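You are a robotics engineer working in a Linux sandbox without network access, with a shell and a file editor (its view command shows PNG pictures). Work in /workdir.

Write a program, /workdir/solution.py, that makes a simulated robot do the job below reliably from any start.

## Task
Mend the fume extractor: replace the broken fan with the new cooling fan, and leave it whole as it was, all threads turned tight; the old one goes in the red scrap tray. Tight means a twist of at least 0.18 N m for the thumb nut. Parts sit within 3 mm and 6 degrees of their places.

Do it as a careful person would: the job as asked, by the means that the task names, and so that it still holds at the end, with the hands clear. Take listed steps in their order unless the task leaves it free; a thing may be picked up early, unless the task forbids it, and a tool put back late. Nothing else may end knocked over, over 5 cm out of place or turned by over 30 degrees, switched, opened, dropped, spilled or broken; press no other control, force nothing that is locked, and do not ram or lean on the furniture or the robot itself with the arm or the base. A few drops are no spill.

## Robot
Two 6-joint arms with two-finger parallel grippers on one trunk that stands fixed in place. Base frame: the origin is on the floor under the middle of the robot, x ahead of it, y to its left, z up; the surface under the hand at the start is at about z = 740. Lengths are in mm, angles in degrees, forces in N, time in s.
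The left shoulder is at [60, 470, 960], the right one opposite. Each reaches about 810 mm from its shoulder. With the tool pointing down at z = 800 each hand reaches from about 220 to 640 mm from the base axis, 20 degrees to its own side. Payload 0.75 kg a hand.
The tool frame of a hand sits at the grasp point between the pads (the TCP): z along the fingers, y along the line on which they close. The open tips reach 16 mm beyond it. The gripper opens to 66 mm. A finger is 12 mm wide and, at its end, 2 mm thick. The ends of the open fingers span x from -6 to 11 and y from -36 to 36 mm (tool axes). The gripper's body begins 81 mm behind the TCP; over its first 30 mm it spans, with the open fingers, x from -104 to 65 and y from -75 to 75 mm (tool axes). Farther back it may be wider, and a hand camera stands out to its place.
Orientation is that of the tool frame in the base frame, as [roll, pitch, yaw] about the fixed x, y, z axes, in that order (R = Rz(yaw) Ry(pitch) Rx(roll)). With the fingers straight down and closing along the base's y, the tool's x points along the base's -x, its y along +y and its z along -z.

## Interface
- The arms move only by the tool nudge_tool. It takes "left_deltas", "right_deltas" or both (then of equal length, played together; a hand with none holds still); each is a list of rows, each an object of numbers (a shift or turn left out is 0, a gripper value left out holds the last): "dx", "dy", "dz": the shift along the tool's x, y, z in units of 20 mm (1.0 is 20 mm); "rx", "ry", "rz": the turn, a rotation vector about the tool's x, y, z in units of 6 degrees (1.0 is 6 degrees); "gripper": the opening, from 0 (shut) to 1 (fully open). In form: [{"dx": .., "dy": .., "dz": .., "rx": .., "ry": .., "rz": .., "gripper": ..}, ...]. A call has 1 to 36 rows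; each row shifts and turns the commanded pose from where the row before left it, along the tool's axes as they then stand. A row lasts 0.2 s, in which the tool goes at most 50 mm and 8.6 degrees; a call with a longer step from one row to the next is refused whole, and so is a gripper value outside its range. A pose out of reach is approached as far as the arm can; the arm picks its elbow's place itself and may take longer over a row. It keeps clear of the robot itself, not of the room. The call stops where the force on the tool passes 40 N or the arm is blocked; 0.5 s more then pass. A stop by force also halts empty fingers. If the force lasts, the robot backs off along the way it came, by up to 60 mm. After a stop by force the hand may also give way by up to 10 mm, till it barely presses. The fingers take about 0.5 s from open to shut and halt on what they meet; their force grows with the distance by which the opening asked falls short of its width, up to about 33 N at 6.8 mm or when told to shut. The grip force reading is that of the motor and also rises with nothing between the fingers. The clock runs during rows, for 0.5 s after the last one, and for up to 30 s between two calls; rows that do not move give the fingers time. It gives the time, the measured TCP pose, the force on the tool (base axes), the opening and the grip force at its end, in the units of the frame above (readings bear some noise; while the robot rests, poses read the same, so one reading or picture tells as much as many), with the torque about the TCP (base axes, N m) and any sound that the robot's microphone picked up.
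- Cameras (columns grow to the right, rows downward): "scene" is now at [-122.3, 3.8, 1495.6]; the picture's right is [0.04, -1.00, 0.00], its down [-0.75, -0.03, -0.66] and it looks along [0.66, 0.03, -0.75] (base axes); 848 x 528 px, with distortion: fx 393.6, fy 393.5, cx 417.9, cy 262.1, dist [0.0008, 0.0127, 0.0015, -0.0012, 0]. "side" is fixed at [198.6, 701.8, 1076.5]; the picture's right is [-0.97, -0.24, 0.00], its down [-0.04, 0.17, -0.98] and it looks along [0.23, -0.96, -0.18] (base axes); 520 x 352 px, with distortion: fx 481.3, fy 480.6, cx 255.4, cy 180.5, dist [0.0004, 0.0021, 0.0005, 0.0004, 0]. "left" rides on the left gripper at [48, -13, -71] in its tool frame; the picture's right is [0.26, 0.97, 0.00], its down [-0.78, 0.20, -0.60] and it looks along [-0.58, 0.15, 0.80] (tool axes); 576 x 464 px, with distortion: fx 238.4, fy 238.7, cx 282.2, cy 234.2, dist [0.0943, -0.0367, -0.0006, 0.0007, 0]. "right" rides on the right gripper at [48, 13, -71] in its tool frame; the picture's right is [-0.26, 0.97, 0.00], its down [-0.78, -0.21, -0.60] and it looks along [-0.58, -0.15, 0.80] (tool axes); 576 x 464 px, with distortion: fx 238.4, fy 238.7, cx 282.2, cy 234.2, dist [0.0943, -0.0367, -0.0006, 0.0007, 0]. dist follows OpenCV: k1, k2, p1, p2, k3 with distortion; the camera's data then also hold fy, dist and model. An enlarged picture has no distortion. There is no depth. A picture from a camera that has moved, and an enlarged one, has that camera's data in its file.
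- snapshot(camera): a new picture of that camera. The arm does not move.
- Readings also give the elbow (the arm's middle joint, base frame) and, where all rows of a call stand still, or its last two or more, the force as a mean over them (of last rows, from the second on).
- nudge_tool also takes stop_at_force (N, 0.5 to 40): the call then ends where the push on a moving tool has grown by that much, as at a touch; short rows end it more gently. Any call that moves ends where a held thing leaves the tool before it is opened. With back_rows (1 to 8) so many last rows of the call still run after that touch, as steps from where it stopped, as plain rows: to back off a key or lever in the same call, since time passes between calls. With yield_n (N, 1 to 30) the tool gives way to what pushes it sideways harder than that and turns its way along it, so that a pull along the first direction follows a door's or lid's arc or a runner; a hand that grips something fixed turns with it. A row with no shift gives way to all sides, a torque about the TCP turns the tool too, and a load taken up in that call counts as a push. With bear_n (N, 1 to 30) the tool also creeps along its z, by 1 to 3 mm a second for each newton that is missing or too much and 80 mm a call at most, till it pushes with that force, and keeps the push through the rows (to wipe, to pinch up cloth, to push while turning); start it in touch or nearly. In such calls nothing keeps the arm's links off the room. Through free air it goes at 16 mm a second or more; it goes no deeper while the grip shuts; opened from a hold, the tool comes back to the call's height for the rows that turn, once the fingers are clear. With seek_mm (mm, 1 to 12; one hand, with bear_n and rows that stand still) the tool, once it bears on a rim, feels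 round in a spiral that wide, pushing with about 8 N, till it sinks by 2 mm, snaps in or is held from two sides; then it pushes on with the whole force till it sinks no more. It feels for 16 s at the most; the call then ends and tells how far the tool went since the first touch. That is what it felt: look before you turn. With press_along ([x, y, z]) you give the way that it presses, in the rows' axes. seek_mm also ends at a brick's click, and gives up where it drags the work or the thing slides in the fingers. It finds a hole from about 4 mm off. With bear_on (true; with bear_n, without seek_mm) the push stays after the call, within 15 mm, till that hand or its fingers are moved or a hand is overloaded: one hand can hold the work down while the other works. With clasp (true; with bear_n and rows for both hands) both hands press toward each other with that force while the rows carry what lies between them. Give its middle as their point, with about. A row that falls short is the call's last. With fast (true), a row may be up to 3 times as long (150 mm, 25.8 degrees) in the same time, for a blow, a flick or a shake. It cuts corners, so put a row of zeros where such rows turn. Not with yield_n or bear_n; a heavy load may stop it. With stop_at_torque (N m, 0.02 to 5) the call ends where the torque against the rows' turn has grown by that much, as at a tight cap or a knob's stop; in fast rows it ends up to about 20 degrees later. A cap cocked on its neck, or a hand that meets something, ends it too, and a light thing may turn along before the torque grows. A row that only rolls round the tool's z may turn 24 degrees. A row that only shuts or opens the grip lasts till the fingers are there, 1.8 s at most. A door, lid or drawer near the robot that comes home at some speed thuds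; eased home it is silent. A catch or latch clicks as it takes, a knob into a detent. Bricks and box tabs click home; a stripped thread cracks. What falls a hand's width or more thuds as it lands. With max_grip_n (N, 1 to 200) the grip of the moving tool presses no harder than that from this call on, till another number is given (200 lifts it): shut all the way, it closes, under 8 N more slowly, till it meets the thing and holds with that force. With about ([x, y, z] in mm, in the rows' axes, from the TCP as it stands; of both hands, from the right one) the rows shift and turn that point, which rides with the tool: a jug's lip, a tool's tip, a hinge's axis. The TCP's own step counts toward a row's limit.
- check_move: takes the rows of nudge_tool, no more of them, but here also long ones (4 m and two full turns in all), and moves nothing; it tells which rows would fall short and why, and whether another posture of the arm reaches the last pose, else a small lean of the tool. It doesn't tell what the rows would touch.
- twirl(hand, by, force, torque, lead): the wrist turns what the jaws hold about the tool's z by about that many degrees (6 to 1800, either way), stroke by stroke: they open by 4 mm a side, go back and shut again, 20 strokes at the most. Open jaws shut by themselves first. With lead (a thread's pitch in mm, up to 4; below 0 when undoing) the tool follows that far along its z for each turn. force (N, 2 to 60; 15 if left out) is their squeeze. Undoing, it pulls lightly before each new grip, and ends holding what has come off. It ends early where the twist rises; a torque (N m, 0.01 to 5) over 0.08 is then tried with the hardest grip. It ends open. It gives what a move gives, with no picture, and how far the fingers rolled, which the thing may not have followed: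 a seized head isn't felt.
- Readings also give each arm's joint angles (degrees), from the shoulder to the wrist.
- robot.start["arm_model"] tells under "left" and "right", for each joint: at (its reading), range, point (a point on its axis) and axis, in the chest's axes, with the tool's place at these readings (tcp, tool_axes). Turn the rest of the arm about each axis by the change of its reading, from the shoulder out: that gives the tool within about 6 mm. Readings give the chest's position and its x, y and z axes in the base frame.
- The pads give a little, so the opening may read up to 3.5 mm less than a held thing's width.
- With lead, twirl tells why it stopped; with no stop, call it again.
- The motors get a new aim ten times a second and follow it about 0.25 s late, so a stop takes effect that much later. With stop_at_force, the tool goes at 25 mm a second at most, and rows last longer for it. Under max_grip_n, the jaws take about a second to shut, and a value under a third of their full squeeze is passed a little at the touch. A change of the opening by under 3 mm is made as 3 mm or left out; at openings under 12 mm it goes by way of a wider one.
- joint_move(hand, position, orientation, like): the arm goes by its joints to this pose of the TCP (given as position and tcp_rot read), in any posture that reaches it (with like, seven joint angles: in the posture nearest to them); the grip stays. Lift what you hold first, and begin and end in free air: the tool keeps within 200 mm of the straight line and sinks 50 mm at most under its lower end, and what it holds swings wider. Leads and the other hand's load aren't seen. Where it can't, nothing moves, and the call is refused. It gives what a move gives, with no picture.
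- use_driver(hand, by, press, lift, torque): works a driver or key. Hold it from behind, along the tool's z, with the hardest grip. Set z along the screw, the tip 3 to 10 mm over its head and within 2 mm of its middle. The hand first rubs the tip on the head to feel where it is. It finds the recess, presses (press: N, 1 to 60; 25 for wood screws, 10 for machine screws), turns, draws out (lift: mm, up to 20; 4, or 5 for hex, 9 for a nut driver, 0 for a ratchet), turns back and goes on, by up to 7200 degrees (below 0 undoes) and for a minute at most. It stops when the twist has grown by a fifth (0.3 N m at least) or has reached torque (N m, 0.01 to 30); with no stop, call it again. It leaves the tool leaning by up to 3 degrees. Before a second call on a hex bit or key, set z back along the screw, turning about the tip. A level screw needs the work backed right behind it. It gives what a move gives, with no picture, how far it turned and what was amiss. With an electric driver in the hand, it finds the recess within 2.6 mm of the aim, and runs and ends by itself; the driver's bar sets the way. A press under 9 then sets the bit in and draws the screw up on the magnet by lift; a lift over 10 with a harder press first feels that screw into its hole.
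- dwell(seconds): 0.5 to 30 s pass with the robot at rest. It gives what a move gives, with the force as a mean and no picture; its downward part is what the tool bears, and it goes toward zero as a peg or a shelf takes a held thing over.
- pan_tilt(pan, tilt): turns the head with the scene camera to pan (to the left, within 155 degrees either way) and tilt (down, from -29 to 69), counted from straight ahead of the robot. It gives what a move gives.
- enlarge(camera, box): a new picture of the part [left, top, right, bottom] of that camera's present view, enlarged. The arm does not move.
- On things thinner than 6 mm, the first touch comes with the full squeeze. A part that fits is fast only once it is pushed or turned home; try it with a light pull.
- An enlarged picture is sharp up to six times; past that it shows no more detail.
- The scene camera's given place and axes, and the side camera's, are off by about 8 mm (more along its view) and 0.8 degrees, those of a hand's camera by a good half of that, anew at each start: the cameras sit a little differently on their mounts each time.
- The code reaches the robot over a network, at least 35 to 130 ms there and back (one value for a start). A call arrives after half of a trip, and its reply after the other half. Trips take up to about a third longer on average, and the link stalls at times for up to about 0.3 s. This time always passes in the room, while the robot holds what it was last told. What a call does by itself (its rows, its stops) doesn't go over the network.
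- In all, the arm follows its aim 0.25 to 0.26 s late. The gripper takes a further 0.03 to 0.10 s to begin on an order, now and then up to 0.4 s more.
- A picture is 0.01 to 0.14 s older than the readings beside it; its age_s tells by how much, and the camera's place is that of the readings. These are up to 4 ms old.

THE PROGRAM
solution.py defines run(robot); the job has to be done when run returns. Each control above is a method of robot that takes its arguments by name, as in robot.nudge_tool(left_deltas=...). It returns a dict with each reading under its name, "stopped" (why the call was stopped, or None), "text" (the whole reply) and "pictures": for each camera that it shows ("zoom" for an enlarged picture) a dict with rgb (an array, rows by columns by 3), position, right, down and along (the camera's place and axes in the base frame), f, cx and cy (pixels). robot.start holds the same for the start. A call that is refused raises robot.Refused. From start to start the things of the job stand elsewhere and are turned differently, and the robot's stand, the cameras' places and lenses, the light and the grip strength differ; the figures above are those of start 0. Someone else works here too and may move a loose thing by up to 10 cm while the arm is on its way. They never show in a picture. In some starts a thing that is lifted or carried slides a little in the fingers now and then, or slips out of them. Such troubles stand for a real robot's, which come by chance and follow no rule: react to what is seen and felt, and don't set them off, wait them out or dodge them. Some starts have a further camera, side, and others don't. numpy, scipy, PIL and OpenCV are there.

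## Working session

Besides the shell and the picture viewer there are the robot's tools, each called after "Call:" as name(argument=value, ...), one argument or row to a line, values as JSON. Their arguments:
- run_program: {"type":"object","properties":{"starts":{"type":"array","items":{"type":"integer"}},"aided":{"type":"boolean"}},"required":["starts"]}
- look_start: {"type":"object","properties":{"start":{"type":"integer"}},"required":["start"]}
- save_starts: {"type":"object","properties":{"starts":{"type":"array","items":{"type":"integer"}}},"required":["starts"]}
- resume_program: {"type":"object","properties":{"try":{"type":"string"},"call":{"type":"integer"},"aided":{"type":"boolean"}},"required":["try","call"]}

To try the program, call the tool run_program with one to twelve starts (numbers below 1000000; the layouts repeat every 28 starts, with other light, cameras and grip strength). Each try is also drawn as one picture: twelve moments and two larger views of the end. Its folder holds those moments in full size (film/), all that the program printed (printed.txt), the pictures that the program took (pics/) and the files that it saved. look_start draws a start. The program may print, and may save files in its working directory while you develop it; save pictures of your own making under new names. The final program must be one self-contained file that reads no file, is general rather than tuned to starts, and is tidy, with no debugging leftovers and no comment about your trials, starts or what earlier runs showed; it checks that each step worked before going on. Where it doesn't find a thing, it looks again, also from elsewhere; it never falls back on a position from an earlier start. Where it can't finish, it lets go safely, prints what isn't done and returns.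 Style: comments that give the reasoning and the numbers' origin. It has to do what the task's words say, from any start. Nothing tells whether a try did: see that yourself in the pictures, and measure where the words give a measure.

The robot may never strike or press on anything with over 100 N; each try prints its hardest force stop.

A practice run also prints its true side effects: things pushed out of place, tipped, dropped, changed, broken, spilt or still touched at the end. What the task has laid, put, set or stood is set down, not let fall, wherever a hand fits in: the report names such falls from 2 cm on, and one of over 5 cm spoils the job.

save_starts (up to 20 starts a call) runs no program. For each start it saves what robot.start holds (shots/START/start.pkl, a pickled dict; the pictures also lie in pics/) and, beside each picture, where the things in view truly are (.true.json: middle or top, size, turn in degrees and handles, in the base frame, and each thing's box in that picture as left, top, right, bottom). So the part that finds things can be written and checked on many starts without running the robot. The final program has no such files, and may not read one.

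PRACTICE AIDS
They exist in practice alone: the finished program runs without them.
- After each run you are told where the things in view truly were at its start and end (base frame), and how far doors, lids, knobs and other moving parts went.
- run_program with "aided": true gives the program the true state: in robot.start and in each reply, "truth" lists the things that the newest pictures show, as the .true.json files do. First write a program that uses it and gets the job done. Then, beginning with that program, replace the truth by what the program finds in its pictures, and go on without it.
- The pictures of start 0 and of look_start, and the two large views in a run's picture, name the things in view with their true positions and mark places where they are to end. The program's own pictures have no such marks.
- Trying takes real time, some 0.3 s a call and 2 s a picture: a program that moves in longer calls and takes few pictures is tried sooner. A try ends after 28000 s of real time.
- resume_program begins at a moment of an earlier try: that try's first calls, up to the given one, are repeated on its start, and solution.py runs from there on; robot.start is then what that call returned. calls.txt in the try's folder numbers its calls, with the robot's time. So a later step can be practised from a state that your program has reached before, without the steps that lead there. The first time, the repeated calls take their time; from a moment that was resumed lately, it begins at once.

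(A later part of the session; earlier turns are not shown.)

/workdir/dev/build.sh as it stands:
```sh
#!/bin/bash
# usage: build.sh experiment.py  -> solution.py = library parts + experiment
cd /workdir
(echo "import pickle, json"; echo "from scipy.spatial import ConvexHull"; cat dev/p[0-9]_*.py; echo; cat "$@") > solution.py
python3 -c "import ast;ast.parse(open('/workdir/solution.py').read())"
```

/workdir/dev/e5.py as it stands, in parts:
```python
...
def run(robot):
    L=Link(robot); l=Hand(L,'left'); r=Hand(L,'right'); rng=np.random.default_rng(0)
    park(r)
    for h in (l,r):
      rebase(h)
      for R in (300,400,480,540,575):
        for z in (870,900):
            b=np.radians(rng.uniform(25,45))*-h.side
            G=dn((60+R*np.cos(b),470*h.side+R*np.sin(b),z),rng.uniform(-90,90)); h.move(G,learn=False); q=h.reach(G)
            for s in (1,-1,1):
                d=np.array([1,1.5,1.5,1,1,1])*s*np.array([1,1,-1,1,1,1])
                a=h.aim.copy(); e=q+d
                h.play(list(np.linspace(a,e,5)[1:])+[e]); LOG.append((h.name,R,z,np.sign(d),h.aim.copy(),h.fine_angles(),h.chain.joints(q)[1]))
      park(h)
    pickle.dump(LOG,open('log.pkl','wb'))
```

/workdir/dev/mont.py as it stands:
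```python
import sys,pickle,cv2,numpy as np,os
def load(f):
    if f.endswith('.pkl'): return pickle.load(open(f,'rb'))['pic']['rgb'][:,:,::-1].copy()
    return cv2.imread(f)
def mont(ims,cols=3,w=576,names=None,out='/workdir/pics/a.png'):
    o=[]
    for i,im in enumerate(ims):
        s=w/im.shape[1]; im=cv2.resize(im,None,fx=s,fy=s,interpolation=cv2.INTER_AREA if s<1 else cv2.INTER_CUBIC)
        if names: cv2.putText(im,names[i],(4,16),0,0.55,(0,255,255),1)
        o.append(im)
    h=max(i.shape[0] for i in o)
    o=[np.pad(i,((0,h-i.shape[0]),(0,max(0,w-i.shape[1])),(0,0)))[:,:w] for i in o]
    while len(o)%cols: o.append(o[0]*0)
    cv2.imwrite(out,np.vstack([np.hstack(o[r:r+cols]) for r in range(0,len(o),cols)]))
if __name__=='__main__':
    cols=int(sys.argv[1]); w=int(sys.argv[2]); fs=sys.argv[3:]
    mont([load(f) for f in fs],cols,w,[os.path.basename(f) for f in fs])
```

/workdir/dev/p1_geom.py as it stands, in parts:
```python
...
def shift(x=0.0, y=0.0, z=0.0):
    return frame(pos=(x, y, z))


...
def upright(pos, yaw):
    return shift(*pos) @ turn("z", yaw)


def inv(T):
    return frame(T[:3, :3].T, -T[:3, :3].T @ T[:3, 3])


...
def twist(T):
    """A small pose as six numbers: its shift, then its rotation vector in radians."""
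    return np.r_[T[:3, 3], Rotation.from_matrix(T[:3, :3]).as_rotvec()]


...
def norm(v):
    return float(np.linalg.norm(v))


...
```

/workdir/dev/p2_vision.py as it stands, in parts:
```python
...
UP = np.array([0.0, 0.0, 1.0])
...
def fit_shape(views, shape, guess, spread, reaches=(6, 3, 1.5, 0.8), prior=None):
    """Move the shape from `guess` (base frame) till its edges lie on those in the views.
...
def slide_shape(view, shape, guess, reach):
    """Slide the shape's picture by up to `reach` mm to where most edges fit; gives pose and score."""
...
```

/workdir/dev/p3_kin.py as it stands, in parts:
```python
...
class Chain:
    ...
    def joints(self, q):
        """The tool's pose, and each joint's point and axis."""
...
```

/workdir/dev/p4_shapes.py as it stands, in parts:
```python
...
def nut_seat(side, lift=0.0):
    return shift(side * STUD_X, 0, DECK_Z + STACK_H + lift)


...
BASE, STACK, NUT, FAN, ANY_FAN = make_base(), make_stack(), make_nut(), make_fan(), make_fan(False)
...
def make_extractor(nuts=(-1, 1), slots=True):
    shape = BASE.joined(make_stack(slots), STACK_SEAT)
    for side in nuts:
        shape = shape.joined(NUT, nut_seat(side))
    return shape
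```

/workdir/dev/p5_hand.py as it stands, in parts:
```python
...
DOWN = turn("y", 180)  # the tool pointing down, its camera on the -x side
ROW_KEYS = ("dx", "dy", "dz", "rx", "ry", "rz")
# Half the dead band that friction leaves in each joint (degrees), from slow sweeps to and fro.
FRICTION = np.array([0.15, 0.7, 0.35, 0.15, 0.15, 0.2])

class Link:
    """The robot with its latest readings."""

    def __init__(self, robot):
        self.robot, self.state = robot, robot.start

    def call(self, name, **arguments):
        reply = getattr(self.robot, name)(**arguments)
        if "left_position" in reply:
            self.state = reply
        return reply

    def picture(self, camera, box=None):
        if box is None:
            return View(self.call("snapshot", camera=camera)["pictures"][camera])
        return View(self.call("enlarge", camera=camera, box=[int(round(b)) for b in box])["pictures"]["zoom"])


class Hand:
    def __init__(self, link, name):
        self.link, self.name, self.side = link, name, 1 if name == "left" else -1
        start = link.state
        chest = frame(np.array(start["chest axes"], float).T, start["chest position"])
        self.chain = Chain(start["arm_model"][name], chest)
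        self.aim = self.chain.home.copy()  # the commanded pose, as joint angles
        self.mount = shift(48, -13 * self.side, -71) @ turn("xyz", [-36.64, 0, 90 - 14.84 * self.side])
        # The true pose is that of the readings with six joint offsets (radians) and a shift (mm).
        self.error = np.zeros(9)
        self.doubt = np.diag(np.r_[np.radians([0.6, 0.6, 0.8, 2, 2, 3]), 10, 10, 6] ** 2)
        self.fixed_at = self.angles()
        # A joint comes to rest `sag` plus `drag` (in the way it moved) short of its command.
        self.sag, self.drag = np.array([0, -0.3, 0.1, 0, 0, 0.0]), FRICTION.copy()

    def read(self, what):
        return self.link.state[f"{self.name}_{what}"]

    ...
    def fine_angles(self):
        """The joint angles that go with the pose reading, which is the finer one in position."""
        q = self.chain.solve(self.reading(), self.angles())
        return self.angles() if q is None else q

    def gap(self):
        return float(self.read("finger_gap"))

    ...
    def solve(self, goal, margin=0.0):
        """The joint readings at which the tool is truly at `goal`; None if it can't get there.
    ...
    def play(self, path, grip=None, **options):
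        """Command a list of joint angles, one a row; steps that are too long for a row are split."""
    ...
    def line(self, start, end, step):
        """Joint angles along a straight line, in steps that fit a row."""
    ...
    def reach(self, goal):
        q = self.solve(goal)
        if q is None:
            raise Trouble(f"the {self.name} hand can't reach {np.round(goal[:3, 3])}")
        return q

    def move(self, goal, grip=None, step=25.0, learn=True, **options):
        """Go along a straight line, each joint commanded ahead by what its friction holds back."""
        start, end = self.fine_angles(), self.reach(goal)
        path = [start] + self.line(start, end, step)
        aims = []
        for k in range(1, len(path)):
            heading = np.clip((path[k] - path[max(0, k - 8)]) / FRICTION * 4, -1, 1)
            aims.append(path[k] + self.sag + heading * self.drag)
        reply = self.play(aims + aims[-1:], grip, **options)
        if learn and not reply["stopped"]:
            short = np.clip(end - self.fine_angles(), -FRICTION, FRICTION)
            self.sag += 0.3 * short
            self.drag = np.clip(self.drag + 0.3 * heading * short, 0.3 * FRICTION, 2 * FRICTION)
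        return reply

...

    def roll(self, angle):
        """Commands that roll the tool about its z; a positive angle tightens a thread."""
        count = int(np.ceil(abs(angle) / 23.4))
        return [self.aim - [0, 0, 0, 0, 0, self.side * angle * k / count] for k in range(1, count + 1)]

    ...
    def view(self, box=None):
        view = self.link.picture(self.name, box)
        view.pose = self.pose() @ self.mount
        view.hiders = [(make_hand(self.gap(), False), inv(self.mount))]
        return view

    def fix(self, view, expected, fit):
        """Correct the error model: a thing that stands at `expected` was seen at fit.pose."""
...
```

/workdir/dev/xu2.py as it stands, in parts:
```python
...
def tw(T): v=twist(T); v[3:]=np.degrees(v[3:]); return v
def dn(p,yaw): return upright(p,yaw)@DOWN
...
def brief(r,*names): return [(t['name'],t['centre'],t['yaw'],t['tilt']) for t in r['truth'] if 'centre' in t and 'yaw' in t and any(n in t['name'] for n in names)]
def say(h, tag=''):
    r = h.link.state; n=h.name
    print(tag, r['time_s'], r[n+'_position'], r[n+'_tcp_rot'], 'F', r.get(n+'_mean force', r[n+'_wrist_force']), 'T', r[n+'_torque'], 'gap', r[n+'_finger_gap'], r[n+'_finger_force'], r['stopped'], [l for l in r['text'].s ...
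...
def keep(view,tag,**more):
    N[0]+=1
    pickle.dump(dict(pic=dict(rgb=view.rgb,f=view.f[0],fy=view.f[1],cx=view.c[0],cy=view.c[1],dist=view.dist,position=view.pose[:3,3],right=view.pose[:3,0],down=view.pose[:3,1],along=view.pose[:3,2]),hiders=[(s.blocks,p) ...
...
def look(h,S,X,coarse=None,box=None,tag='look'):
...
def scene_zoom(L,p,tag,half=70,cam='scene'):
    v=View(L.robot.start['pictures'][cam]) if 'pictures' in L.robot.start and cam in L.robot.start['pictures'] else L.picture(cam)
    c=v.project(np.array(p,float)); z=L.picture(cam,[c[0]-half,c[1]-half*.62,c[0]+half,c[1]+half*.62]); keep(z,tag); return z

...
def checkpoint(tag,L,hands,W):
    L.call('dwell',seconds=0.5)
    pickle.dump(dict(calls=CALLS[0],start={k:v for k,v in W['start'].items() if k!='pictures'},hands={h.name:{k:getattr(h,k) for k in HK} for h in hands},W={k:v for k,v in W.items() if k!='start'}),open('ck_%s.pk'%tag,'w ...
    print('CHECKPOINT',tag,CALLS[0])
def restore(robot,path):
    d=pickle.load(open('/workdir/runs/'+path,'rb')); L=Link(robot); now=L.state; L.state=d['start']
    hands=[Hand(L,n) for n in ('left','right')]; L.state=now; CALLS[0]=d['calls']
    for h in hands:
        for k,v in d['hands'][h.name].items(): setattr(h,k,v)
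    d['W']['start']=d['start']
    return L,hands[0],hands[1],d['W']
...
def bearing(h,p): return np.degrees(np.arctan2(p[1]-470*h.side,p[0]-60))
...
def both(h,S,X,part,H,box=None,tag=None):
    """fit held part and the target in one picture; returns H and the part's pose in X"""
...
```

```bash
cd /workdir && python3 - <<'EOF'
s=open('dev/p5_hand.py').read()
a=s.index('    def move(self'); b=s.index('    def roll(self')
new='''    def friction(self, q):
        """A joint comes to rest short of its command: by a sag, plus a drag in the way it moved."""
        _, points, _ = self.chain.joints(q)
        load = norm((points[4] - points[1])[:2]) / 500  # the shoulder's grows with the arm's lever
        return SAG * [1, load, 1, 1, 1, 1] + self.sag, DRAG * [1, load, 1, 1, 1, 1] * self.drag

    def rest(self):
        """The command that holds the arm where it is, with no joint pulling."""
        q = self.fine_angles()
        return q + self.friction(q)[0]

    def pushing(self, q, force):
        """What to add to the command so that the tool pushes with this force (N, base axes)."""
        T, points, axes = self.chain.joints(q)
        return np.degrees(np.cross(axes, T[:3, 3] - points) @ force / 1000 / STIFFNESS)

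    def rebase(self):
        """Rows only add to the last command, so set that to a known pose."""
        self.aim = self.rest()
        pose = self.chain.pose(self.aim)
        self.link.call("joint_move", hand=self.name, position=pose[:3, 3].tolist(),
                       orientation=Rotation.from_matrix(pose[:3, :3]).as_euler("xyz", degrees=True).tolist(),
                       like=[float(a) for a in self.read("joint angles")])

    def move(self, goal, grip=None, step=25.0, push=0.0, free=True, **options):
        """Go along a straight line, each joint commanded ahead by what its friction holds back.

        push: so many N downward at the end. free: nothing is touched, so a miss tells of friction."""
        start, end = self.fine_angles(), self.reach(goal)
        path = [start] + self.line(start, end, step)
        aims = []
        for k in range(1, len(path)):
            sag, drag = self.friction(path[k])
            heading = np.clip((path[k] - path[max(0, k - 8)]) / 0.08, -1, 1)
            aims.append(path[k] + sag + heading * drag)
        aims.append(aims[-1] + self.pushing(end, -push * UP))
        reply = self.play(aims, grip, **options)
        if free and not push and not reply["stopped"]:
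            short = np.clip(end - self.fine_angles(), -DRAG, DRAG)
            self.sag += 0.2 * short
            self.drag = np.clip(self.drag + 0.1 * heading * short / DRAG, 0.5, 1.6)
        return reply

    def miss(self, goal):
        return self.pose()[:3, 3] - goal[:3, 3]

    def trim(self, goal, turn_too=True):
        """Correct the last mm or two sideways by the wrist, whose short lever gives the finest steps."""
        q = self.fine_angles()
        T, points, axes = self.chain.joints(q)
        slopes = np.vstack([np.cross(axes, T[:3, 3] - points).T[:2], axes.T[2:]])[:, 3:]
        change = np.zeros(6)
        change[3:] = np.degrees(np.linalg.solve(slopes, np.r_[-self.miss(goal)[:2], twist(goal @ inv(self.pose()))[5]]))
        sag, drag = self.friction(q)
        return self.play([q + sag + change + np.clip(change / 0.08, -1, 1) * drag * 0.7] * 2)

    def place(self, goal, grip=None, step=25.0, within=0.8, height=1.5, tries=4):
        """Move, and correct till the tool is so near sideways and in height."""
        self.move(goal, grip, step)
        for _ in range(tries):
            miss = self.miss(goal)
            if abs(miss[2]) > height or norm(miss[:2]) > 2.5:
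                self.move(goal)
            elif norm(miss[:2]) > within:
                self.trim(goal)

'''
s=s[:a]+new+s[b:]
s=s.replace('''        # A joint comes to rest `sag` plus `drag` (in the way it moved) short of its command.
        self.sag, self.drag = np.array([0, -0.3, 0.1, 0, 0, 0.0]), FRICTION.copy()
''','''        self.sag, self.drag = np.zeros(6), np.ones(6)  # how this arm differs from SAG and DRAG
''')
a=s.index('# Half the dead band'); b=s.index('class Link')
s=s[:a]+'''# Degrees by which each joint stays behind its command, measured by moving to and fro at 500 mm
# of reach: SAG whichever way it moved, DRAG in the way it moved.
SAG = np.array([0.0, -1.25, -0.37, 0.0, 0.0, 0.0])
DRAG = np.array([0.11, 0.93, 0.48, 0.17, 0.24, 0.12])
STIFFNESS = np.array([80.0, 80.0, 80.0, 40.0, 40.0, 10.0])  # N m per radian


'''+s[b:]
open('dev/p5_hand.py','w').write(s)
EOF
sed -i 's/learn=False/free=False/g' dev/e*.py dev/xu2.py
cat > dev/e11.py <<'EOF'
def fresh(*hands):
    for h in hands: h.sag=np.zeros(6); h.drag=np.ones(6); h.rebase()
def run(robot):
    L,l,r,W=restore(robot,'013_start20/ck_nuts_off.pk'); X=W['X']=upright([402,2,748],-106); fresh(l,r)
    h=l; n=upright([344,194,748],0); S=make_extractor(nuts=()); C=make_extractor(nuts=(),slots=False)
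    seat=X@nut_seat(-1); b=bearing(h,seat[:3,3]); yaw=b+150
    h.move(dn(seat[:3,3]+[0,0,70],b),grip=40); look(h,S,X,C)
    h.move(dn(n[:3,3]+[0,0,150],yaw)); h.move(dn(n[:3,3]+[0,0,45],yaw)); 
    for k in range(2):
        v=h.view(); g,sc=slide_shape(v,NUT,n,20); F=fit_shape([v],NUT,g,[10,10,10,.3,.3,.01],reaches=(4,2,1,.6)); n=F.pose; print('nut',n[:3,3],F.share)
        h.place(dn(n[:3,3]+[0,0,36 if k==0 else 21],yaw),step=6)
    h.play([h.rest()],0,max_grip_n=15); H=inv(h.pose())@n; print('H',tw(H@DOWN))
    h.move(dn(n[:3,3]+[0,0,135],yaw)); 
    def goal(z): return dn((seat@shift(z=z))[:3,3],yaw)@shift(*-H[:3,3])
    h.move(goal(26))
    for k in range(2):
        H,rel,sh=both(h,S,X,NUT,H,tag='a'); print(sh,tw(inv(seat)@X@rel),tw(H@DOWN)); h.place(goal(15),step=5,within=.5)
    H,rel,sh=both(h,S,X,NUT,H,tag='b'); print(sh,tw(inv(seat)@X@rel)); h.trim(goal(15))
    h.move(goal(5),step=2,push=2); H,rel,sh=both(h,S,X,NUT,H,tag='c'); print('landed',sh,tw(inv(seat)@X@rel),h.read('wrist_force'),brief(L.state,'nut'))
    W['H']=H; checkpoint('nut_on',L,(l,r),W)
    lift=6
    for k in range(10):
        h.play([h.rest()],0,max_grip_n=15); a=h.rest(); h.play([a+h.pushing(a,-3*UP)])
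        h.play(h.roll(300),stop_at_torque=0.12); say(h,'turn'); print('  lag',h.aim-h.fine_angles()); stop=L.state['stopped']
        if stop: h.aim=h.rest()
        h.play([h.rest()],36); h.play(h.roll(-300 if not stop else -(150-h.side*-h.aim[5])))
        v=h.view(); F=fit_shape([v],S,X,[10,10,10,6,6,6],reaches=(3,2,1.5,.8,.6)); d=tw(inv(X)@F.pose); h.fix(v,X,F)
        F=fit_shape([v],NUT,X@nut_seat(-1,lift-.5),[1,1,5,1,1,.01],reaches=(4,2,1,.6)); lift=tw(inv(seat)@F.pose)[2]
        print(k,'lift %.1f'%lift,round(F.share,2),d,brief(L.state,'nut','base'))
        if stop: break
        h.place(dn(seat[:3,3]+[0,0,21+lift],yaw),tries=2)
    checkpoint('snug',L,(l,r),W)
    print([t for t in L.call('snapshot',camera='left')['truth'] if 'nut' in t['name']])
EOF
dev/build.sh dev/xu2.py dev/e11.py
```

```text
(no output)
```

Call:
resume_program(
  try="runs/013_start20",
  call=160,
  aided=true,
)

```text
start 20: the program ran to its end; ended at 369 s after 88 calls; force stops 0; side effects: none; picture: runs/022_start20/film.png
truly, at the start (base frame, mm): fume extractor base middle [405.0, 4.0, 797.0], turned -105.0 degrees; cooling fan middle [332.0, -156.0, 758.0], turned 112.0 degrees; fan shroud middle [405.0, 4.0, 800.0], turned -105.0 degrees; carbon filter middle [405.0, 4.0, 818.0], turned -105.0 degrees; intake grille middle [405.0, 4.0, 830.0], turned -105.0 degrees; thumb nut middle [421.0, 67.0, 842.0], turned -105.0 degrees; thumb nut middle [389.0, -59.0, 842.0], turned -105.0 degrees; red scrap tray top [393.0, -320.0, 752.0], turned 175.0 degrees; grey parts board middle [439.0, -53.0, 744.0], turned -88.0 degrees; red scrap tray middle [393.0, -320.0, 763.0], turned 175.0 degrees; fume extractor leaflet middle [715.0, -40.0, 873.0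], turned -90.0 degrees
truly, at the end (base frame, mm): fume extractor base middle [401.0, 3.0, 797.0], turned -105.0 degrees; cooling fan middle [332.0, -156.0, 758.0], turned 112.0 degrees; fan shroud middle [401.0, 3.0, 800.0], turned -105.0 degrees; carbon filter middle [401.0, 3.0, 818.0], turned -105.0 degrees; intake grille middle [401.0, 3.0, 830.0], turned -105.0 degrees; thumb nut middle [418.0, 66.0, 842.0], turned -124.0 degrees; thumb nut middle [474.0, -181.0, 755.0], turned -95.0 degrees; red scrap tray top [393.0, -320.0, 752.0], turned 175.0 degrees; grey parts board middle [439.0, -53.0, 744.0], turned -88.0 degrees; red scrap tray middle [393.0, -320.0, 763.0], turned 175.0 degrees; fume extractor leaflet middle [715.0, -40.0, 873.0], turned -90.0 degrees; orange cloth middle [654.0, 427.0, 766.0], its own corners [[540.0, 469.0, 741.0], [680.0, 443.0, 741.0], [796.0, 349.0, 741.0], [598.0, 468.0, 800.0]], 19% lying open
actor base', [401.0, 3.0, 797.0], -105.0, 0), ('thumb nut', [419.0, 65.0, 845.0], 80.0, 0), ('thumb nut', [474.0, -181.0, 755.0], -95.0, 0)]
turn 320.1 [419.9, 68.9, 858.0] [-179.6, 1.3, -20.3] F [-1.7, 1.1, 4.1] T [0.06, -0.05, 0.05] gap 23.2 15.9 None []
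  lag [-0.07 -0.17 -0.05  0.1   0.18 -0.67]
3 lift 2.9 0.97 [ 0.1   0.08  0.18  0.08 -0.04  0.35] [('fume extractor base', [401.0, 3.0, 797.0], -105.0, 0), ('thumb nut', [418.0, 66.0, 844.0], 140.0, 0), ('thumb nut', [474.0, -181.0, 755.0], -95.0, 0)]
turn 332.8 [419.5, 68.9, 856.8] [-179.5, 1.5, -20.3] F [4.2, -4.6, 9.0] T [0.12, 0.03, 0.05] gap 24.8 15.4 None []
  lag [-0.17 -0.24  0.03  0.24  0.19 -0.68]
4 lift 2.0 0.92 [ 0.15  1.32 -0.06  0.26  0.02  0.44] [('fume extractor base', [401.0, 3.0, 797.0], -105.0, 0), ('thumb nut', [418.0, 66.0, 844.0], -160.0, 0), ('thumb nut', [474.0, -181.0, 755.0], -95.0, 0)]
turn 343.1 [420.1, 68.8, 856.0] [-179.8, 1.4, -20.3] F [4.4, -5.7, 10.9] T [0.09, 0.12, -0.01] gap 24.8 14.5 None []
  lag [-0.02 -0.31  0.16 -0.02  0.07 -0.18]
5 lift 0.6 0.89 [-0.4  -1.11 -0.14  0.06  0.1  -0.4 ] [('fume extractor base', [401.0, 3.0, 797.0], -105.0, 0), ('thumb nut', [418.0, 66.0, 843.0], -98.0, 0), ('thumb nut', [474.0, -181.0, 755.0], -95.0, 0)]
turn 354.2 [419.5, 69.2, 854.6] [-179.7, 1.2, -20.3] F [3.5, -4.9, 11.5] T [0.16, 0.11, 0.05] gap 23.2 15.1 None []
  lag [-0.12 -0.17 -0.05  0.11  0.22 -0.42]
6 lift 0.2 0.86 [-0.28  0.16  0.07  0.06 -0.02  0.03] [('fume extractor base', [401.0, 3.0, 797.0], -105.0, 0), ('thumb nut', [418.0, 66.0, 842.0], -38.0, 0), ('thumb nut', [474.0, -181.0, 755.0], -95.0, 0)]
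turn 364.5 [417.6, 69.2, 855.6] [179.7, -1.7, 157.2] F [-1.4, 2.2, 0.6] T [0.02, 0.08, -0.05] gap 24.0 13.1 stopped in row 6 (left hand): the torque grew by the amount asked; the commanded pose is now the measured one ['stopped in row 6 (left hand): the torque grew by the amount asked; the commanded pose is now the measured one']
  lag [ 0.02  0.01 -0.01  0.02 -0.01  0.11]
7 lift -0.5 0.94 [ 0.31  0.   -0.34  0.14 -0.07  0.04] [('fume extractor base', [401.0, 3.0, 797.0], -105.0, 0), ('thumb nut', [418.0, 66.0, 842.0], -124.0, 0), ('thumb nut', [474.0, -181.0, 755.0], -95.0, 0)]
CHECKPOINT snug 247
[{'name': 'thumb nut', 'centre': [418.0, 66.0, 842.0], 'size': [26.0, 26.0, 14.0], 'yaw': -124.0, 'tilt': 0, 'foot_top_z': [835.0, 849.0]}, {'name': 'thumb nut', 'centre': [474.0, -181.0, 755.0], 'size': [26.0, 26.0, 14.0], 'yaw': -95.0, 'tilt': 0, 'foot_top_z': [748.0, 762.0]}]
```

```bash
cd /workdir && head -32 $(ls -d runs/* | tail -1)/printed.txt | cut -c1-250
```

```text
  look left 0.85 [ 3.22  4.83  1.62  2.06 -0.51 -2.34] err [-0.37  0.41 -0.3   0.57 -0.02  2.37] [ 0.06 -4.43  1.93]
nut [346.56 193.77 747.84] 0.9696969696969697
nut [347.24 193.35 748.57] 0.9393939393939394
H [ -0.85  -0.12  20.63   1.73  -0.58 102.21]
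(0.9, 0.97) [  0.02  -3.38  25.71   1.42  -1.74 105.11] [ -1.76  -0.47  21.09   0.65  -0.44 102.22]
(0.94, 1.0) [  0.44   0.86  14.84   0.51  -1.4  105.45] [ -1.96  -0.39  21.28   0.33  -0.4  102.22]
(0.94, 0.99) [ -0.29  -0.19  14.07   0.9   -0.34 105.47]
landed (0.92, 0.99) [ -0.01  -0.08   5.56   0.45  -0.96 105.  ] [-0.7, 0.7, 11.9] [('thumb nut', [419.0, 65.0, 848.0], -106.0, 0), ('thumb nut', [474.0, -181.0, 755.0], -95.0, 0)]
CHECKPOINT nut_on 188
turn 286.0 [421.9, 67.9, 858.6] [-179.6, 1.1, -20.8] F [1.8, -2.0, 3.5] T [0.16, 0.07, 0.04] gap 23.6 13.2 None []
  lag [ 0.11 -0.25  0.07  0.16  0.19 -0.78]
0 lift 5.1 0.97 [ 0.31  0.88 -0.01  0.16 -0.05  0.24] [('fume extractor base', [402.0, 2.0, 797.0], -106.0, 0), ('thumb nut', [419.0, 65.0, 847.0], -42.0, 0), ('thumb nut', [474.0, -181.0, 755.0], -95.0, 0)]
turn 297.0 [420.6, 68.3, 859.9] [-179.8, 1.3, -20.7] F [4.4, -5.3, 9.7] T [0.09, 0.08, 0.0] gap 24.8 15.5 None []
  lag [-0.06 -0.23  0.07  0.05  0.17 -0.42]
1 lift 4.5 0.94 [-0.2  -1.12 -0.03 -0.19  0.05 -0.07] [('fume extractor base', [402.0, 2.0, 797.0], -106.0, 0), ('thumb nut', [419.0, 65.0, 846.0], 17.0, 0), ('thumb nut', [474.0, -181.0, 755.0], -95.0, 0)]
turn 308.7 [420.2, 68.8, 858.7] [-179.9, 1.3, -20.8] F [3.1, -2.6, 5.3] T [0.16, 0.1, 0.02] gap 24.8 15.0 None []
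  lag [-0.09 -0.23  0.04  0.14  0.16 -0.38]
2 lift 3.6 0.97 [-0.46 -0.    0.    0.1   0.02  0.25] [('fume extractor base', [401.0, 3.0, 797.0], -105.0, 0), ('thumb nut', [419.0, 65.0, 845.0], 80.0, 0), ('thumb nut', [474.0, -181.0, 755.0], -95.0, 0)]
turn 320.1 [419.9, 68.9, 858.0] [-179.6, 1.3, -20.3] F [-1.7, 1.1, 4.1] T [0.06, -0.05, 0.05] gap 23.2 15.9 None []
  lag [-0.07 -0.17 -0.05  0.1   0.18 -0.67]
3 lift 2.9 0.97 [ 0.1   0.08  0.18  0.08 -0.04  0.35] [('fume extractor base', [401.0, 3.0, 797.0], -105.0, 0), ('thumb nut', [418.0, 66.0, 844.0], 140.0, 0), ('thumb nut', [474.0, -181.0, 755.0], -95.0, 0)]
turn 332.8 [419.5, 68.9, 856.8] [-179.5, 1.5, -20.3] F [4.2, -4.6, 9.0] T [0.12, 0.03, 0.05] gap 24.8 15.4 None []
  lag [-0.17 -0.24  0.03  0.24  0.19 -0.68]
4 lift 2.0 0.92 [ 0.15  1.32 -0.06  0.26  0.02  0.44] [('fume extractor base', [401.0, 3.0, 797.0], -105.0, 0), ('thumb nut', [418.0, 66.0, 844.0], -160.0, 0), ('thumb nut', [474.0, -181.0, 755.0], -95.0, 0)]
turn 343.1 [420.1, 68.8, 856.0] [-179.8, 1.4, -20.3] F [4.4, -5.7, 10.9] T [0.09, 0.12, -0.01] gap 24.8 14.5 None []
  lag [-0.02 -0.31  0.16 -0.02  0.07 -0.18]
5 lift 0.6 0.89 [-0.4  -1.11 -0.14  0.06  0.1  -0.4 ] [('fume extractor base', [401.0, 3.0, 797.0], -105.0, 0), ('thumb nut', [418.0, 66.0, 843.0], -98.0, 0), ('thumb nut', [474.0, -181.0, 755.0], -95.0, 0)]
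turn 354.2 [419.5, 69.2, 854.6] [-179.7, 1.2, -20.3] F [3.5, -4.9, 11.5] T [0.16, 0.11, 0.05] gap 23.2 15.1 None []
  lag [-0.12 -0.17 -0.05  0.11  0.22 -0.42]
6 lift 0.2 0.86 [-0.28  0.16  0.07  0.06 -0.02  0.03] [('fume extractor base', [401.0, 3.0, 797.0], -105.0, 0), ('thumb nut', [418.0, 66.0, 842.0], -38.0, 0), ('thumb nut', [474.0, -181.0, 755.0], -95.0, 0)]
turn 364.5 [417.6, 69.2, 855.6] [179.7, -1.7, 157.2] F [-1.4, 2.2, 0.6] T [0.02, 0.08, -0.05] gap 24.0 13.1 stopped in row 6 (left hand): the torque grew by the amount asked; the commanded pose is now the measured one ['stopped in row 6 (left hand): 
  lag [ 0.02  0.01 -0.01  0.02 -0.01  0.11]
```

```bash
cd /workdir && cat > dev/e12.py <<'EOF'
def run(robot):
    L,l,r,W=restore(robot,'022_start20/ck_snug.pk'); X=W['X']; h=l; S=make_extractor(nuts=()); seat=X@nut_seat(-1); yaw=bearing(h,seat[:3,3])+150
    h.rebase(); h.place(dn(seat[:3,3]+[0,0,21],yaw))
    h.play([h.rest()],0,max_grip_n=200); a=h.rest(); h.play([a+h.pushing(a,-PUSH*UP)]); q0=h.fine_angles()
    for k in range(16):
        h.play(h.roll(3)+[h.roll(3)[-1]]*3); s=L.state; t=L.call('snapshot',camera='left')
        print(k,'lag6 %.2f'%(h.aim-h.fine_angles())[5],'q6 %.1f'%(h.fine_angles()-q0)[5],'T',s['left_torque'],'F',s.get('left_mean force'),[(x[2],x[1]) for x in brief(t,'nut','base') if x[1][1]>-50],[x for x in s['text'].split('\n') if not x.startswith(('left', 'right', 'chest', 'head', 'time'))])
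PUSH=0
EOF
dev/build.sh dev/xu2.py dev/e12.py
```

```text
(no output)
```

Call:
resume_program(
  try="runs/022_start20",
  call=247,
  aided=true,
)

```text
start 20: the program ran to its end; ended at 396 s after 36 calls; force stops 0; side effects: fx nut is still touched; picture: runs/023_start20/film.png
truly, at the start (base frame, mm): fume extractor base middle [405.0, 4.0, 797.0], turned -105.0 degrees; cooling fan middle [332.0, -156.0, 758.0], turned 112.0 degrees; fan shroud middle [405.0, 4.0, 800.0], turned -105.0 degrees; carbon filter middle [405.0, 4.0, 818.0], turned -105.0 degrees; intake grille middle [405.0, 4.0, 830.0], turned -105.0 degrees; thumb nut middle [421.0, 67.0, 842.0], turned -105.0 degrees; thumb nut middle [389.0, -59.0, 842.0], turned -105.0 degrees; red scrap tray top [393.0, -320.0, 752.0], turned 175.0 degrees; grey parts board middle [439.0, -53.0, 744.0], turned -88.0 degrees; red scrap tray middle [393.0, -320.0, 763.0], turned 175.0 degrees; fume extractor leaflet middle [715.0, -40.0, 873.0], turned -90.0 degrees
truly, at the end (base frame, mm): fume extractor base middle [401.0, 3.0, 797.0], turned -105.0 degrees; cooling fan middle [332.0, -156.0, 758.0], turned 112.0 degrees; fan shroud middle [401.0, 3.0, 800.0], turned -105.0 degrees; carbon filter middle [401.0, 3.0, 818.0], turned -105.0 degrees; intake grille middle [401.0, 3.0, 830.0], turned -105.0 degrees; thumb nut middle [418.0, 66.0, 842.0], turned -142.0 degrees; thumb nut middle [474.0, -181.0, 755.0], turned -95.0 degrees; red scrap tray top [393.0, -320.0, 752.0], turned 175.0 degrees; grey parts board middle [439.0, -53.0, 744.0], turned -88.0 degrees; red scrap tray middle [393.0, -320.0, 763.0], turned 175.0 degrees; fume extractor leaflet middle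 [715.0, -40.0, 873.0], turned -90.0 degrees; orange cloth middle [654.0, 427.0, 766.0], its own corners [[540.0, 469.0, 741.0], [680.0, 443.0, 741.0], [796.0, 349.0, 741.0], [598.0, 468.0, 800.0]], 19% lying open
0 lag6 -1.37 q6 -1.8 T [0.05, -0.13, 0.19] F [0.0, -0.06, 0.3] [(-105.0, [401.0, 3.0, 797.0]), (-126.0, [418.0, 66.0, 842.0])] []
1 lag6 -1.57 q6 -4.6 T [-0.07, -0.21, 0.24] F [-3.38, 2.95, 0.25] [(-105.0, [401.0, 3.0, 797.0]), (-129.0, [418.0, 66.0, 842.0])] []
2 lag6 -1.66 q6 -7.5 T [0.1, 0.24, 0.18] F [4.23, -5.62, 2.02] [(-105.0, [401.0, 3.0, 797.0]), (-129.0, [418.0, 66.0, 842.0])] []
3 lag6 -0.96 q6 -11.3 T [0.09, 0.3, 0.13] F [-1.5, 1.82, 0.15] [(-105.0, [401.0, 3.0, 797.0]), (-130.0, [419.0, 66.0, 842.0])] []
4 lag6 -0.81 q6 -14.4 T [-0.15, -0.19, 0.11] F [1.2, -2.29, 2.14] [(-105.0, [401.0, 3.0, 797.0]), (-130.0, [419.0, 66.0, 842.0])] []
5 lag6 -0.91 q6 -17.3 T [-0.11, -0.12, 0.07] F [-2.01, 1.93, 0.42] [(-105.0, [401.0, 3.0, 797.0]), (-130.0, [418.0, 66.0, 842.0])] []
6 lag6 0.24 q6 -21.5 T [0.05, -0.11, -0.01] F [1.62, -1.73, 0.49] [(-105.0, [401.0, 3.0, 797.0]), (-130.0, [418.0, 66.0, 842.0])] []
7 lag6 -0.50 q6 -23.7 T [-0.04, 0.11, 0.01] F [0.49, -1.56, -0.3] [(-105.0, [401.0, 3.0, 797.0]), (-130.0, [418.0, 66.0, 842.0])] []
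8 lag6 -0.68 q6 -26.5 T [0.04, -0.03, 0.09] F [0.35, -1.2, -0.02] [(-105.0, [401.0, 3.0, 797.0]), (-130.0, [418.0, 66.0, 842.0])] []
9 lag6 -1.12 q6 -29.1 T [-0.15, -0.04, 0.18] F [-3.78, 3.54, -0.07] [(-105.0, [401.0, 3.0, 798.0]), (-130.0, [418.0, 66.0, 842.0])] []
10 lag6 -1.64 q6 -31.6 T [-0.19, -0.18, 0.22] F [0.01, -1.2, 1.08] [(-105.0, [401.0, 3.0, 797.0]), (-131.0, [418.0, 66.0, 842.0])] []
11 lag6 -1.93 q6 -34.3 T [-0.15, -0.15, 0.27] F [-4.59, 3.96, -0.29] [(-105.0, [401.0, 3.0, 798.0]), (-132.0, [418.0, 66.0, 842.0])] []
12 lag6 -2.18 q6 -37.0 T [-0.23, -0.03, 0.31] F [-0.46, -0.61, 0.53] [(-105.0, [401.0, 3.0, 797.0]), (-135.0, [418.0, 66.0, 842.0])] []
13 lag6 -2.18 q6 -40.0 T [-0.18, -0.13, 0.33] F [-4.72, 3.91, -0.07] [(-105.0, [401.0, 3.0, 798.0]), (-137.0, [418.0, 66.0, 842.0])] []
14 lag6 -2.77 q6 -42.4 T [0.06, 0.19, 0.41] F [0.28, -1.82, -0.27] [(-105.0, [401.0, 3.0, 797.0]), (-139.0, [418.0, 66.0, 842.0])] []
15 lag6 -2.69 q6 -45.5 T [0.1, 0.2, 0.37] F [0.18, -1.59, -0.14] [(-105.0, [401.0, 3.0, 797.0]), (-142.0, [418.0, 66.0, 842.0])] []
```

```bash
cd /workdir && sed -i 's/^PUSH=0/PUSH=10/' dev/e12.py; dev/build.sh dev/xu2.py dev/e12.py
```

```text
(no output)
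```

Call:
resume_program(
  try="runs/022_start20",
  call=247,
  aided=true,
)

```text
start 20: the program ran to its end; ended at 396 s after 36 calls; force stops 0; side effects: fx grille is still touched; fx nut is still touched; picture: runs/024_start20/film.png
truly, at the start (base frame, mm): fume extractor base middle [405.0, 4.0, 797.0], turned -105.0 degrees; cooling fan middle [332.0, -156.0, 758.0], turned 112.0 degrees; fan shroud middle [405.0, 4.0, 800.0], turned -105.0 degrees; carbon filter middle [405.0, 4.0, 818.0], turned -105.0 degrees; intake grille middle [405.0, 4.0, 830.0], turned -105.0 degrees; thumb nut middle [421.0, 67.0, 842.0], turned -105.0 degrees; thumb nut middle [389.0, -59.0, 842.0], turned -105.0 degrees; red scrap tray top [393.0, -320.0, 752.0], turned 175.0 degrees; grey parts board middle [439.0, -53.0, 744.0], turned -88.0 degrees; red scrap tray middle [393.0, -320.0, 763.0], turned 175.0 degrees; fume extractor leaflet middle [715.0, -40.0, 873.0], turned -90.0 degrees
truly, at the end (base frame, mm): fume extractor base middle [401.0, 3.0, 797.0], turned -105.0 degrees; cooling fan middle [332.0, -156.0, 758.0], turned 112.0 degrees; fan shroud middle [401.0, 3.0, 800.0], turned -105.0 degrees; carbon filter middle [401.0, 3.0, 818.0], turned -105.0 degrees; intake grille middle [401.0, 3.0, 830.0], turned -106.0 degrees; thumb nut middle [418.0, 66.0, 841.0], turned -170.0 degrees; thumb nut middle [474.0, -180.0, 755.0], turned -95.0 degrees; red scrap tray top [393.0, -320.0, 752.0], turned 175.0 degrees; grey parts board middle [439.0, -53.0, 744.0], turned -88.0 degrees; red scrap tray middle [393.0, -320.0, 763.0], turned 175.0 degrees; fume extractor leaflet middle [715.0, -40.0, 873.0], turned -90.0 degrees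; orange cloth middle [654.0, 427.0, 766.0], its own corners [[540.0, 469.0, 741.0], [680.0, 443.0, 741.0], [796.0, 349.0, 741.0], [598.0, 468.0, 800.0]], 19% lying open
0 lag6 -1.09 q6 -2.1 T [0.08, -0.11, 0.08] F [5.74, -5.63, 29.17] [(-105.0, [401.0, 3.0, 797.0]), (-127.0, [418.0, 66.0, 842.0])] []
1 lag6 -0.89 q6 -5.3 T [0.1, 0.01, 0.1] F [5.58, -5.9, 29.57] [(-105.0, [401.0, 3.0, 797.0]), (-130.0, [418.0, 66.0, 842.0])] []
2 lag6 -1.18 q6 -8.0 T [0.09, 0.07, 0.15] F [5.32, -5.35, 30.59] [(-105.0, [401.0, 3.0, 797.0]), (-133.0, [418.0, 66.0, 842.0])] []
3 lag6 -1.32 q6 -10.9 T [-0.09, -0.42, 0.17] F [0.9, -1.37, 26.35] [(-105.0, [401.0, 3.0, 797.0]), (-135.0, [418.0, 66.0, 842.0])] []
4 lag6 -1.80 q6 -13.4 T [-0.18, -0.04, 0.21] F [4.03, -4.81, 28.47] [(-105.0, [401.0, 3.0, 797.0]), (-138.0, [418.0, 66.0, 842.0])] []
5 lag6 -1.84 q6 -16.4 T [0.14, -0.09, 0.28] F [-0.72, 0.96, 23.4] [(-105.0, [401.0, 3.0, 797.0]), (-141.0, [418.0, 66.0, 842.0])] []
6 lag6 -2.12 q6 -19.1 T [0.14, 0.02, 0.25] F [5.45, -5.93, 29.24] [(-105.0, [401.0, 3.0, 797.0]), (-144.0, [418.0, 66.0, 842.0])] []
7 lag6 -2.21 q6 -22.0 T [0.14, 0.16, 0.33] F [5.46, -6.25, 29.25] [(-105.0, [401.0, 3.0, 797.0]), (-146.0, [418.0, 66.0, 842.0])] []
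8 lag6 -1.56 q6 -25.6 T [-0.21, 0.08, 0.21] F [3.74, -3.92, 26.58] [(-105.0, [401.0, 3.0, 797.0]), (-150.0, [418.0, 66.0, 842.0])] []
9 lag6 -2.03 q6 -28.2 T [-0.05, 0.26, 0.3] F [7.0, -7.19, 28.13] [(-105.0, [401.0, 3.0, 797.0]), (-152.0, [418.0, 66.0, 842.0])] []
10 lag6 -2.08 q6 -31.1 T [-0.3, -0.31, 0.27] F [-0.15, 0.55, 22.23] [(-105.0, [401.0, 3.0, 797.0]), (-155.0, [418.0, 66.0, 842.0])] []
11 lag6 -2.01 q6 -34.2 T [-0.14, 0.01, 0.27] F [1.28, -1.16, 23.4] [(-105.0, [401.0, 3.0, 797.0]), (-158.0, [418.0, 66.0, 842.0])] []
12 lag6 -2.21 q6 -37.0 T [-0.11, -0.03, 0.31] F [0.64, -0.6, 22.92] [(-105.0, [401.0, 3.0, 797.0]), (-161.0, [418.0, 66.0, 842.0])] []
13 lag6 -2.19 q6 -40.0 T [-0.2, -0.1, 0.31] F [-0.2, 0.0, 22.56] [(-105.0, [401.0, 3.0, 797.0]), (-164.0, [418.0, 66.0, 842.0])] []
14 lag6 -2.49 q6 -42.7 T [-0.1, 0.09, 0.33] F [3.56, -4.32, 25.6] [(-105.0, [401.0, 3.0, 797.0]), (-167.0, [418.0, 66.0, 841.0])] []
15 lag6 -2.10 q6 -46.1 T [0.0, 0.18, 0.34] F [5.81, -6.17, 26.46] [(-105.0, [401.0, 3.0, 797.0]), (-170.0, [418.0, 66.0, 841.0])] []
```

```bash
cd /workdir && sed -i 's/STIFFNESS = np.array(\[80.0, 80.0, 80.0, 40.0, 40.0, 10.0\])/STIFFNESS = np.array([200.0, 200.0, 200.0, 40.0, 40.0, 10.0])/' dev/p5_hand.py && cat > dev/e12.py <<'EOF'
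def run(robot):
    L,l,r,W=restore(robot,'022_start20/ck_snug.pk'); X=W['X']; h=l; S=make_extractor(nuts=()); seat=X@nut_seat(-1); yaw=bearing(h,seat[:3,3])+150
    h.rebase(); h.place(dn(seat[:3,3]+[0,0,20],yaw)); print(h.miss(dn(seat[:3,3]+[0,0,20],yaw)))
    h.play([h.rest()],0,max_grip_n=200); q0=h.fine_angles(); keep(h.view([200,130,380,280]),'grip')
    for k in range(26):
        h.play(h.roll(6)+[h.roll(6)[-1]]*2); s=L.state; t=L.call('snapshot',camera='left')
        print(k,'lag6 %.2f'%(h.aim-h.fine_angles())[5],'q6 %.1f'%(h.fine_angles()-q0)[5],'T',s['left_torque'][2],'gap',h.gap(),[(x[2]) for x in brief(t,'nut','base') if x[1][1]>-50],[x for x in s['text'].split('\n') if not x.startswith(('left', 'right', 'chest', 'head', 'time'))])
    keep(h.view([200,130,380,280]),'grip'); scene_zoom(L,seat[:3,3],'side',30,'side')
EOF
dev/build.sh dev/xu2.py dev/e12.py
```

```text
(no output)
```

Call:
resume_program(
  try="runs/022_start20",
  call=247,
  aided=true,
)

```text
start 20: the program ran to its end; ended at 405 s after 59 calls; force stops 0; side effects: fx nut is still touched; picture: runs/025_start20/film.png
truly, at the start (base frame, mm): fume extractor base middle [405.0, 4.0, 797.0], turned -105.0 degrees; cooling fan middle [332.0, -156.0, 758.0], turned 112.0 degrees; fan shroud middle [405.0, 4.0, 800.0], turned -105.0 degrees; carbon filter middle [405.0, 4.0, 818.0], turned -105.0 degrees; intake grille middle [405.0, 4.0, 830.0], turned -105.0 degrees; thumb nut middle [421.0, 67.0, 842.0], turned -105.0 degrees; thumb nut middle [389.0, -59.0, 842.0], turned -105.0 degrees; red scrap tray top [393.0, -320.0, 752.0], turned 175.0 degrees; grey parts board middle [439.0, -53.0, 744.0], turned -88.0 degrees; red scrap tray middle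 [393.0, -320.0, 763.0], turned 175.0 degrees; fume extractor leaflet middle [715.0, -40.0, 873.0], turned -90.0 degrees
truly, at the end (base frame, mm): fume extractor base middle [377.0, 13.0, 799.0], turned -139.0 degrees; cooling fan middle [332.0, -156.0, 758.0], turned 112.0 degrees; fan shroud middle [377.0, 13.0, 801.0], turned -139.0 degrees; carbon filter middle [377.0, 13.0, 820.0], turned -139.0 degrees; intake grille middle [378.0, 12.0, 831.0], turned -139.0 degrees; thumb nut middle [427.0, 55.0, 843.0], turned 166.0 degrees; thumb nut middle [474.0, -181.0, 755.0], turned -95.0 degrees; red scrap tray top [393.0, -320.0, 752.0], turned 175.0 degrees; grey parts board middle [439.0, -53.0, 744.0], turned -88.0 degrees; red scrap tray middle [393.0, -320.0, 763.0], turned 175.0 degrees; fume extractor leaflet middle [715.0, -40.0, 873.0], turned -90.0 degrees; orange cloth middle [654.0, 427.0, 766.0], its own corners [[540.0, 469.0, 741.0], [680.0, 443.0, 741.0], [796.0, 349.0, 741.0], [598.0, 468.0, 800.0]], 19% lying open
[-0.07 -0.05 -0.97]
0 lag6 -1.67 q6 -4.4 T 0.2 gap 24.8 [-105.0, -129.0] []
1 lag6 -1.69 q6 -10.4 T 0.25 gap 24.8 [-105.0, -130.0] []
2 lag6 -0.61 q6 -17.5 T 0.1 gap 24.4 [-105.0, -131.0] []
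3 lag6 0.05 q6 -24.1 T -0.03 gap 23.6 [-105.0, -131.0] []
4 lag6 -1.08 q6 -29.0 T 0.14 gap 23.2 [-105.0, -131.0] []
5 lag6 -2.44 q6 -33.6 T 0.32 gap 23.2 [-105.0, -133.0] []
6 lag6 -2.29 q6 -39.8 T 0.38 gap 23.2 [-105.0, -137.0] []
7 lag6 -3.08 q6 -45.0 T 0.46 gap 23.2 [-105.0, -141.0] []
8 lag6 -3.49 q6 -50.6 T 0.49 gap 23.6 [-105.0, -145.0] []
9 lag6 -2.61 q6 -57.5 T 0.42 gap 24.0 [-105.0, -145.0] []
10 lag6 -0.98 q6 -65.1 T 0.15 gap 24.0 [-105.0, -146.0] []
11 lag6 -0.58 q6 -71.5 T 0.11 gap 23.2 [-105.0, -146.0] []
12 lag6 -1.20 q6 -76.9 T 0.18 gap 22.4 [-105.0, -146.0] []
13 lag6 -2.12 q6 -82.0 T 0.27 gap 22.0 [-105.0, -146.0] []
14 lag6 -2.26 q6 -87.8 T 0.29 gap 21.6 [-105.0, -146.0] []
15 lag6 -3.26 q6 -92.8 T 0.48 gap 21.2 [-109.0, -151.0] []
16 lag6 -2.97 q6 -99.1 T 0.42 gap 21.2 [-112.0, -157.0] []
17 lag6 -2.95 q6 -105.1 T 0.43 gap 21.2 [-114.0, -163.0] []
18 lag6 -4.53 q6 -109.5 T 0.69 gap 20.8 [-118.0, -168.0] []
19 lag6 -2.18 q6 -117.9 T 0.37 gap 20.8 [-126.0, -176.0] []
20 lag6 -5.02 q6 -121.1 T 0.79 gap 20.8 [-127.0, -179.0] []
21 lag6 -3.45 q6 -128.6 T 0.49 gap 20.8 [-132.0, 173.0] []
22 lag6 -2.18 q6 -135.9 T 0.04 gap 20.8 [-139.0, 167.0] []
23 lag6 -0.63 q6 -143.4 T 0.05 gap 10.4 [-139.0, 167.0] []
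24 lag6 0.06 q6 -149.9 T -0.01 gap 0.0 [-139.0, 166.0] ['stopped in row 3 (left hand): the held thing left the tool; the commanded pose is now the measured one']
25 lag6 -0.23 q6 -155.6 T 0.0 gap 0.0 [-139.0, 166.0] []
```

```bash
cd /workdir && python3 dev/mont.py 3 600 $(ls -d runs/* | tail -1)/*.pkl
```

```text
(no output)
```

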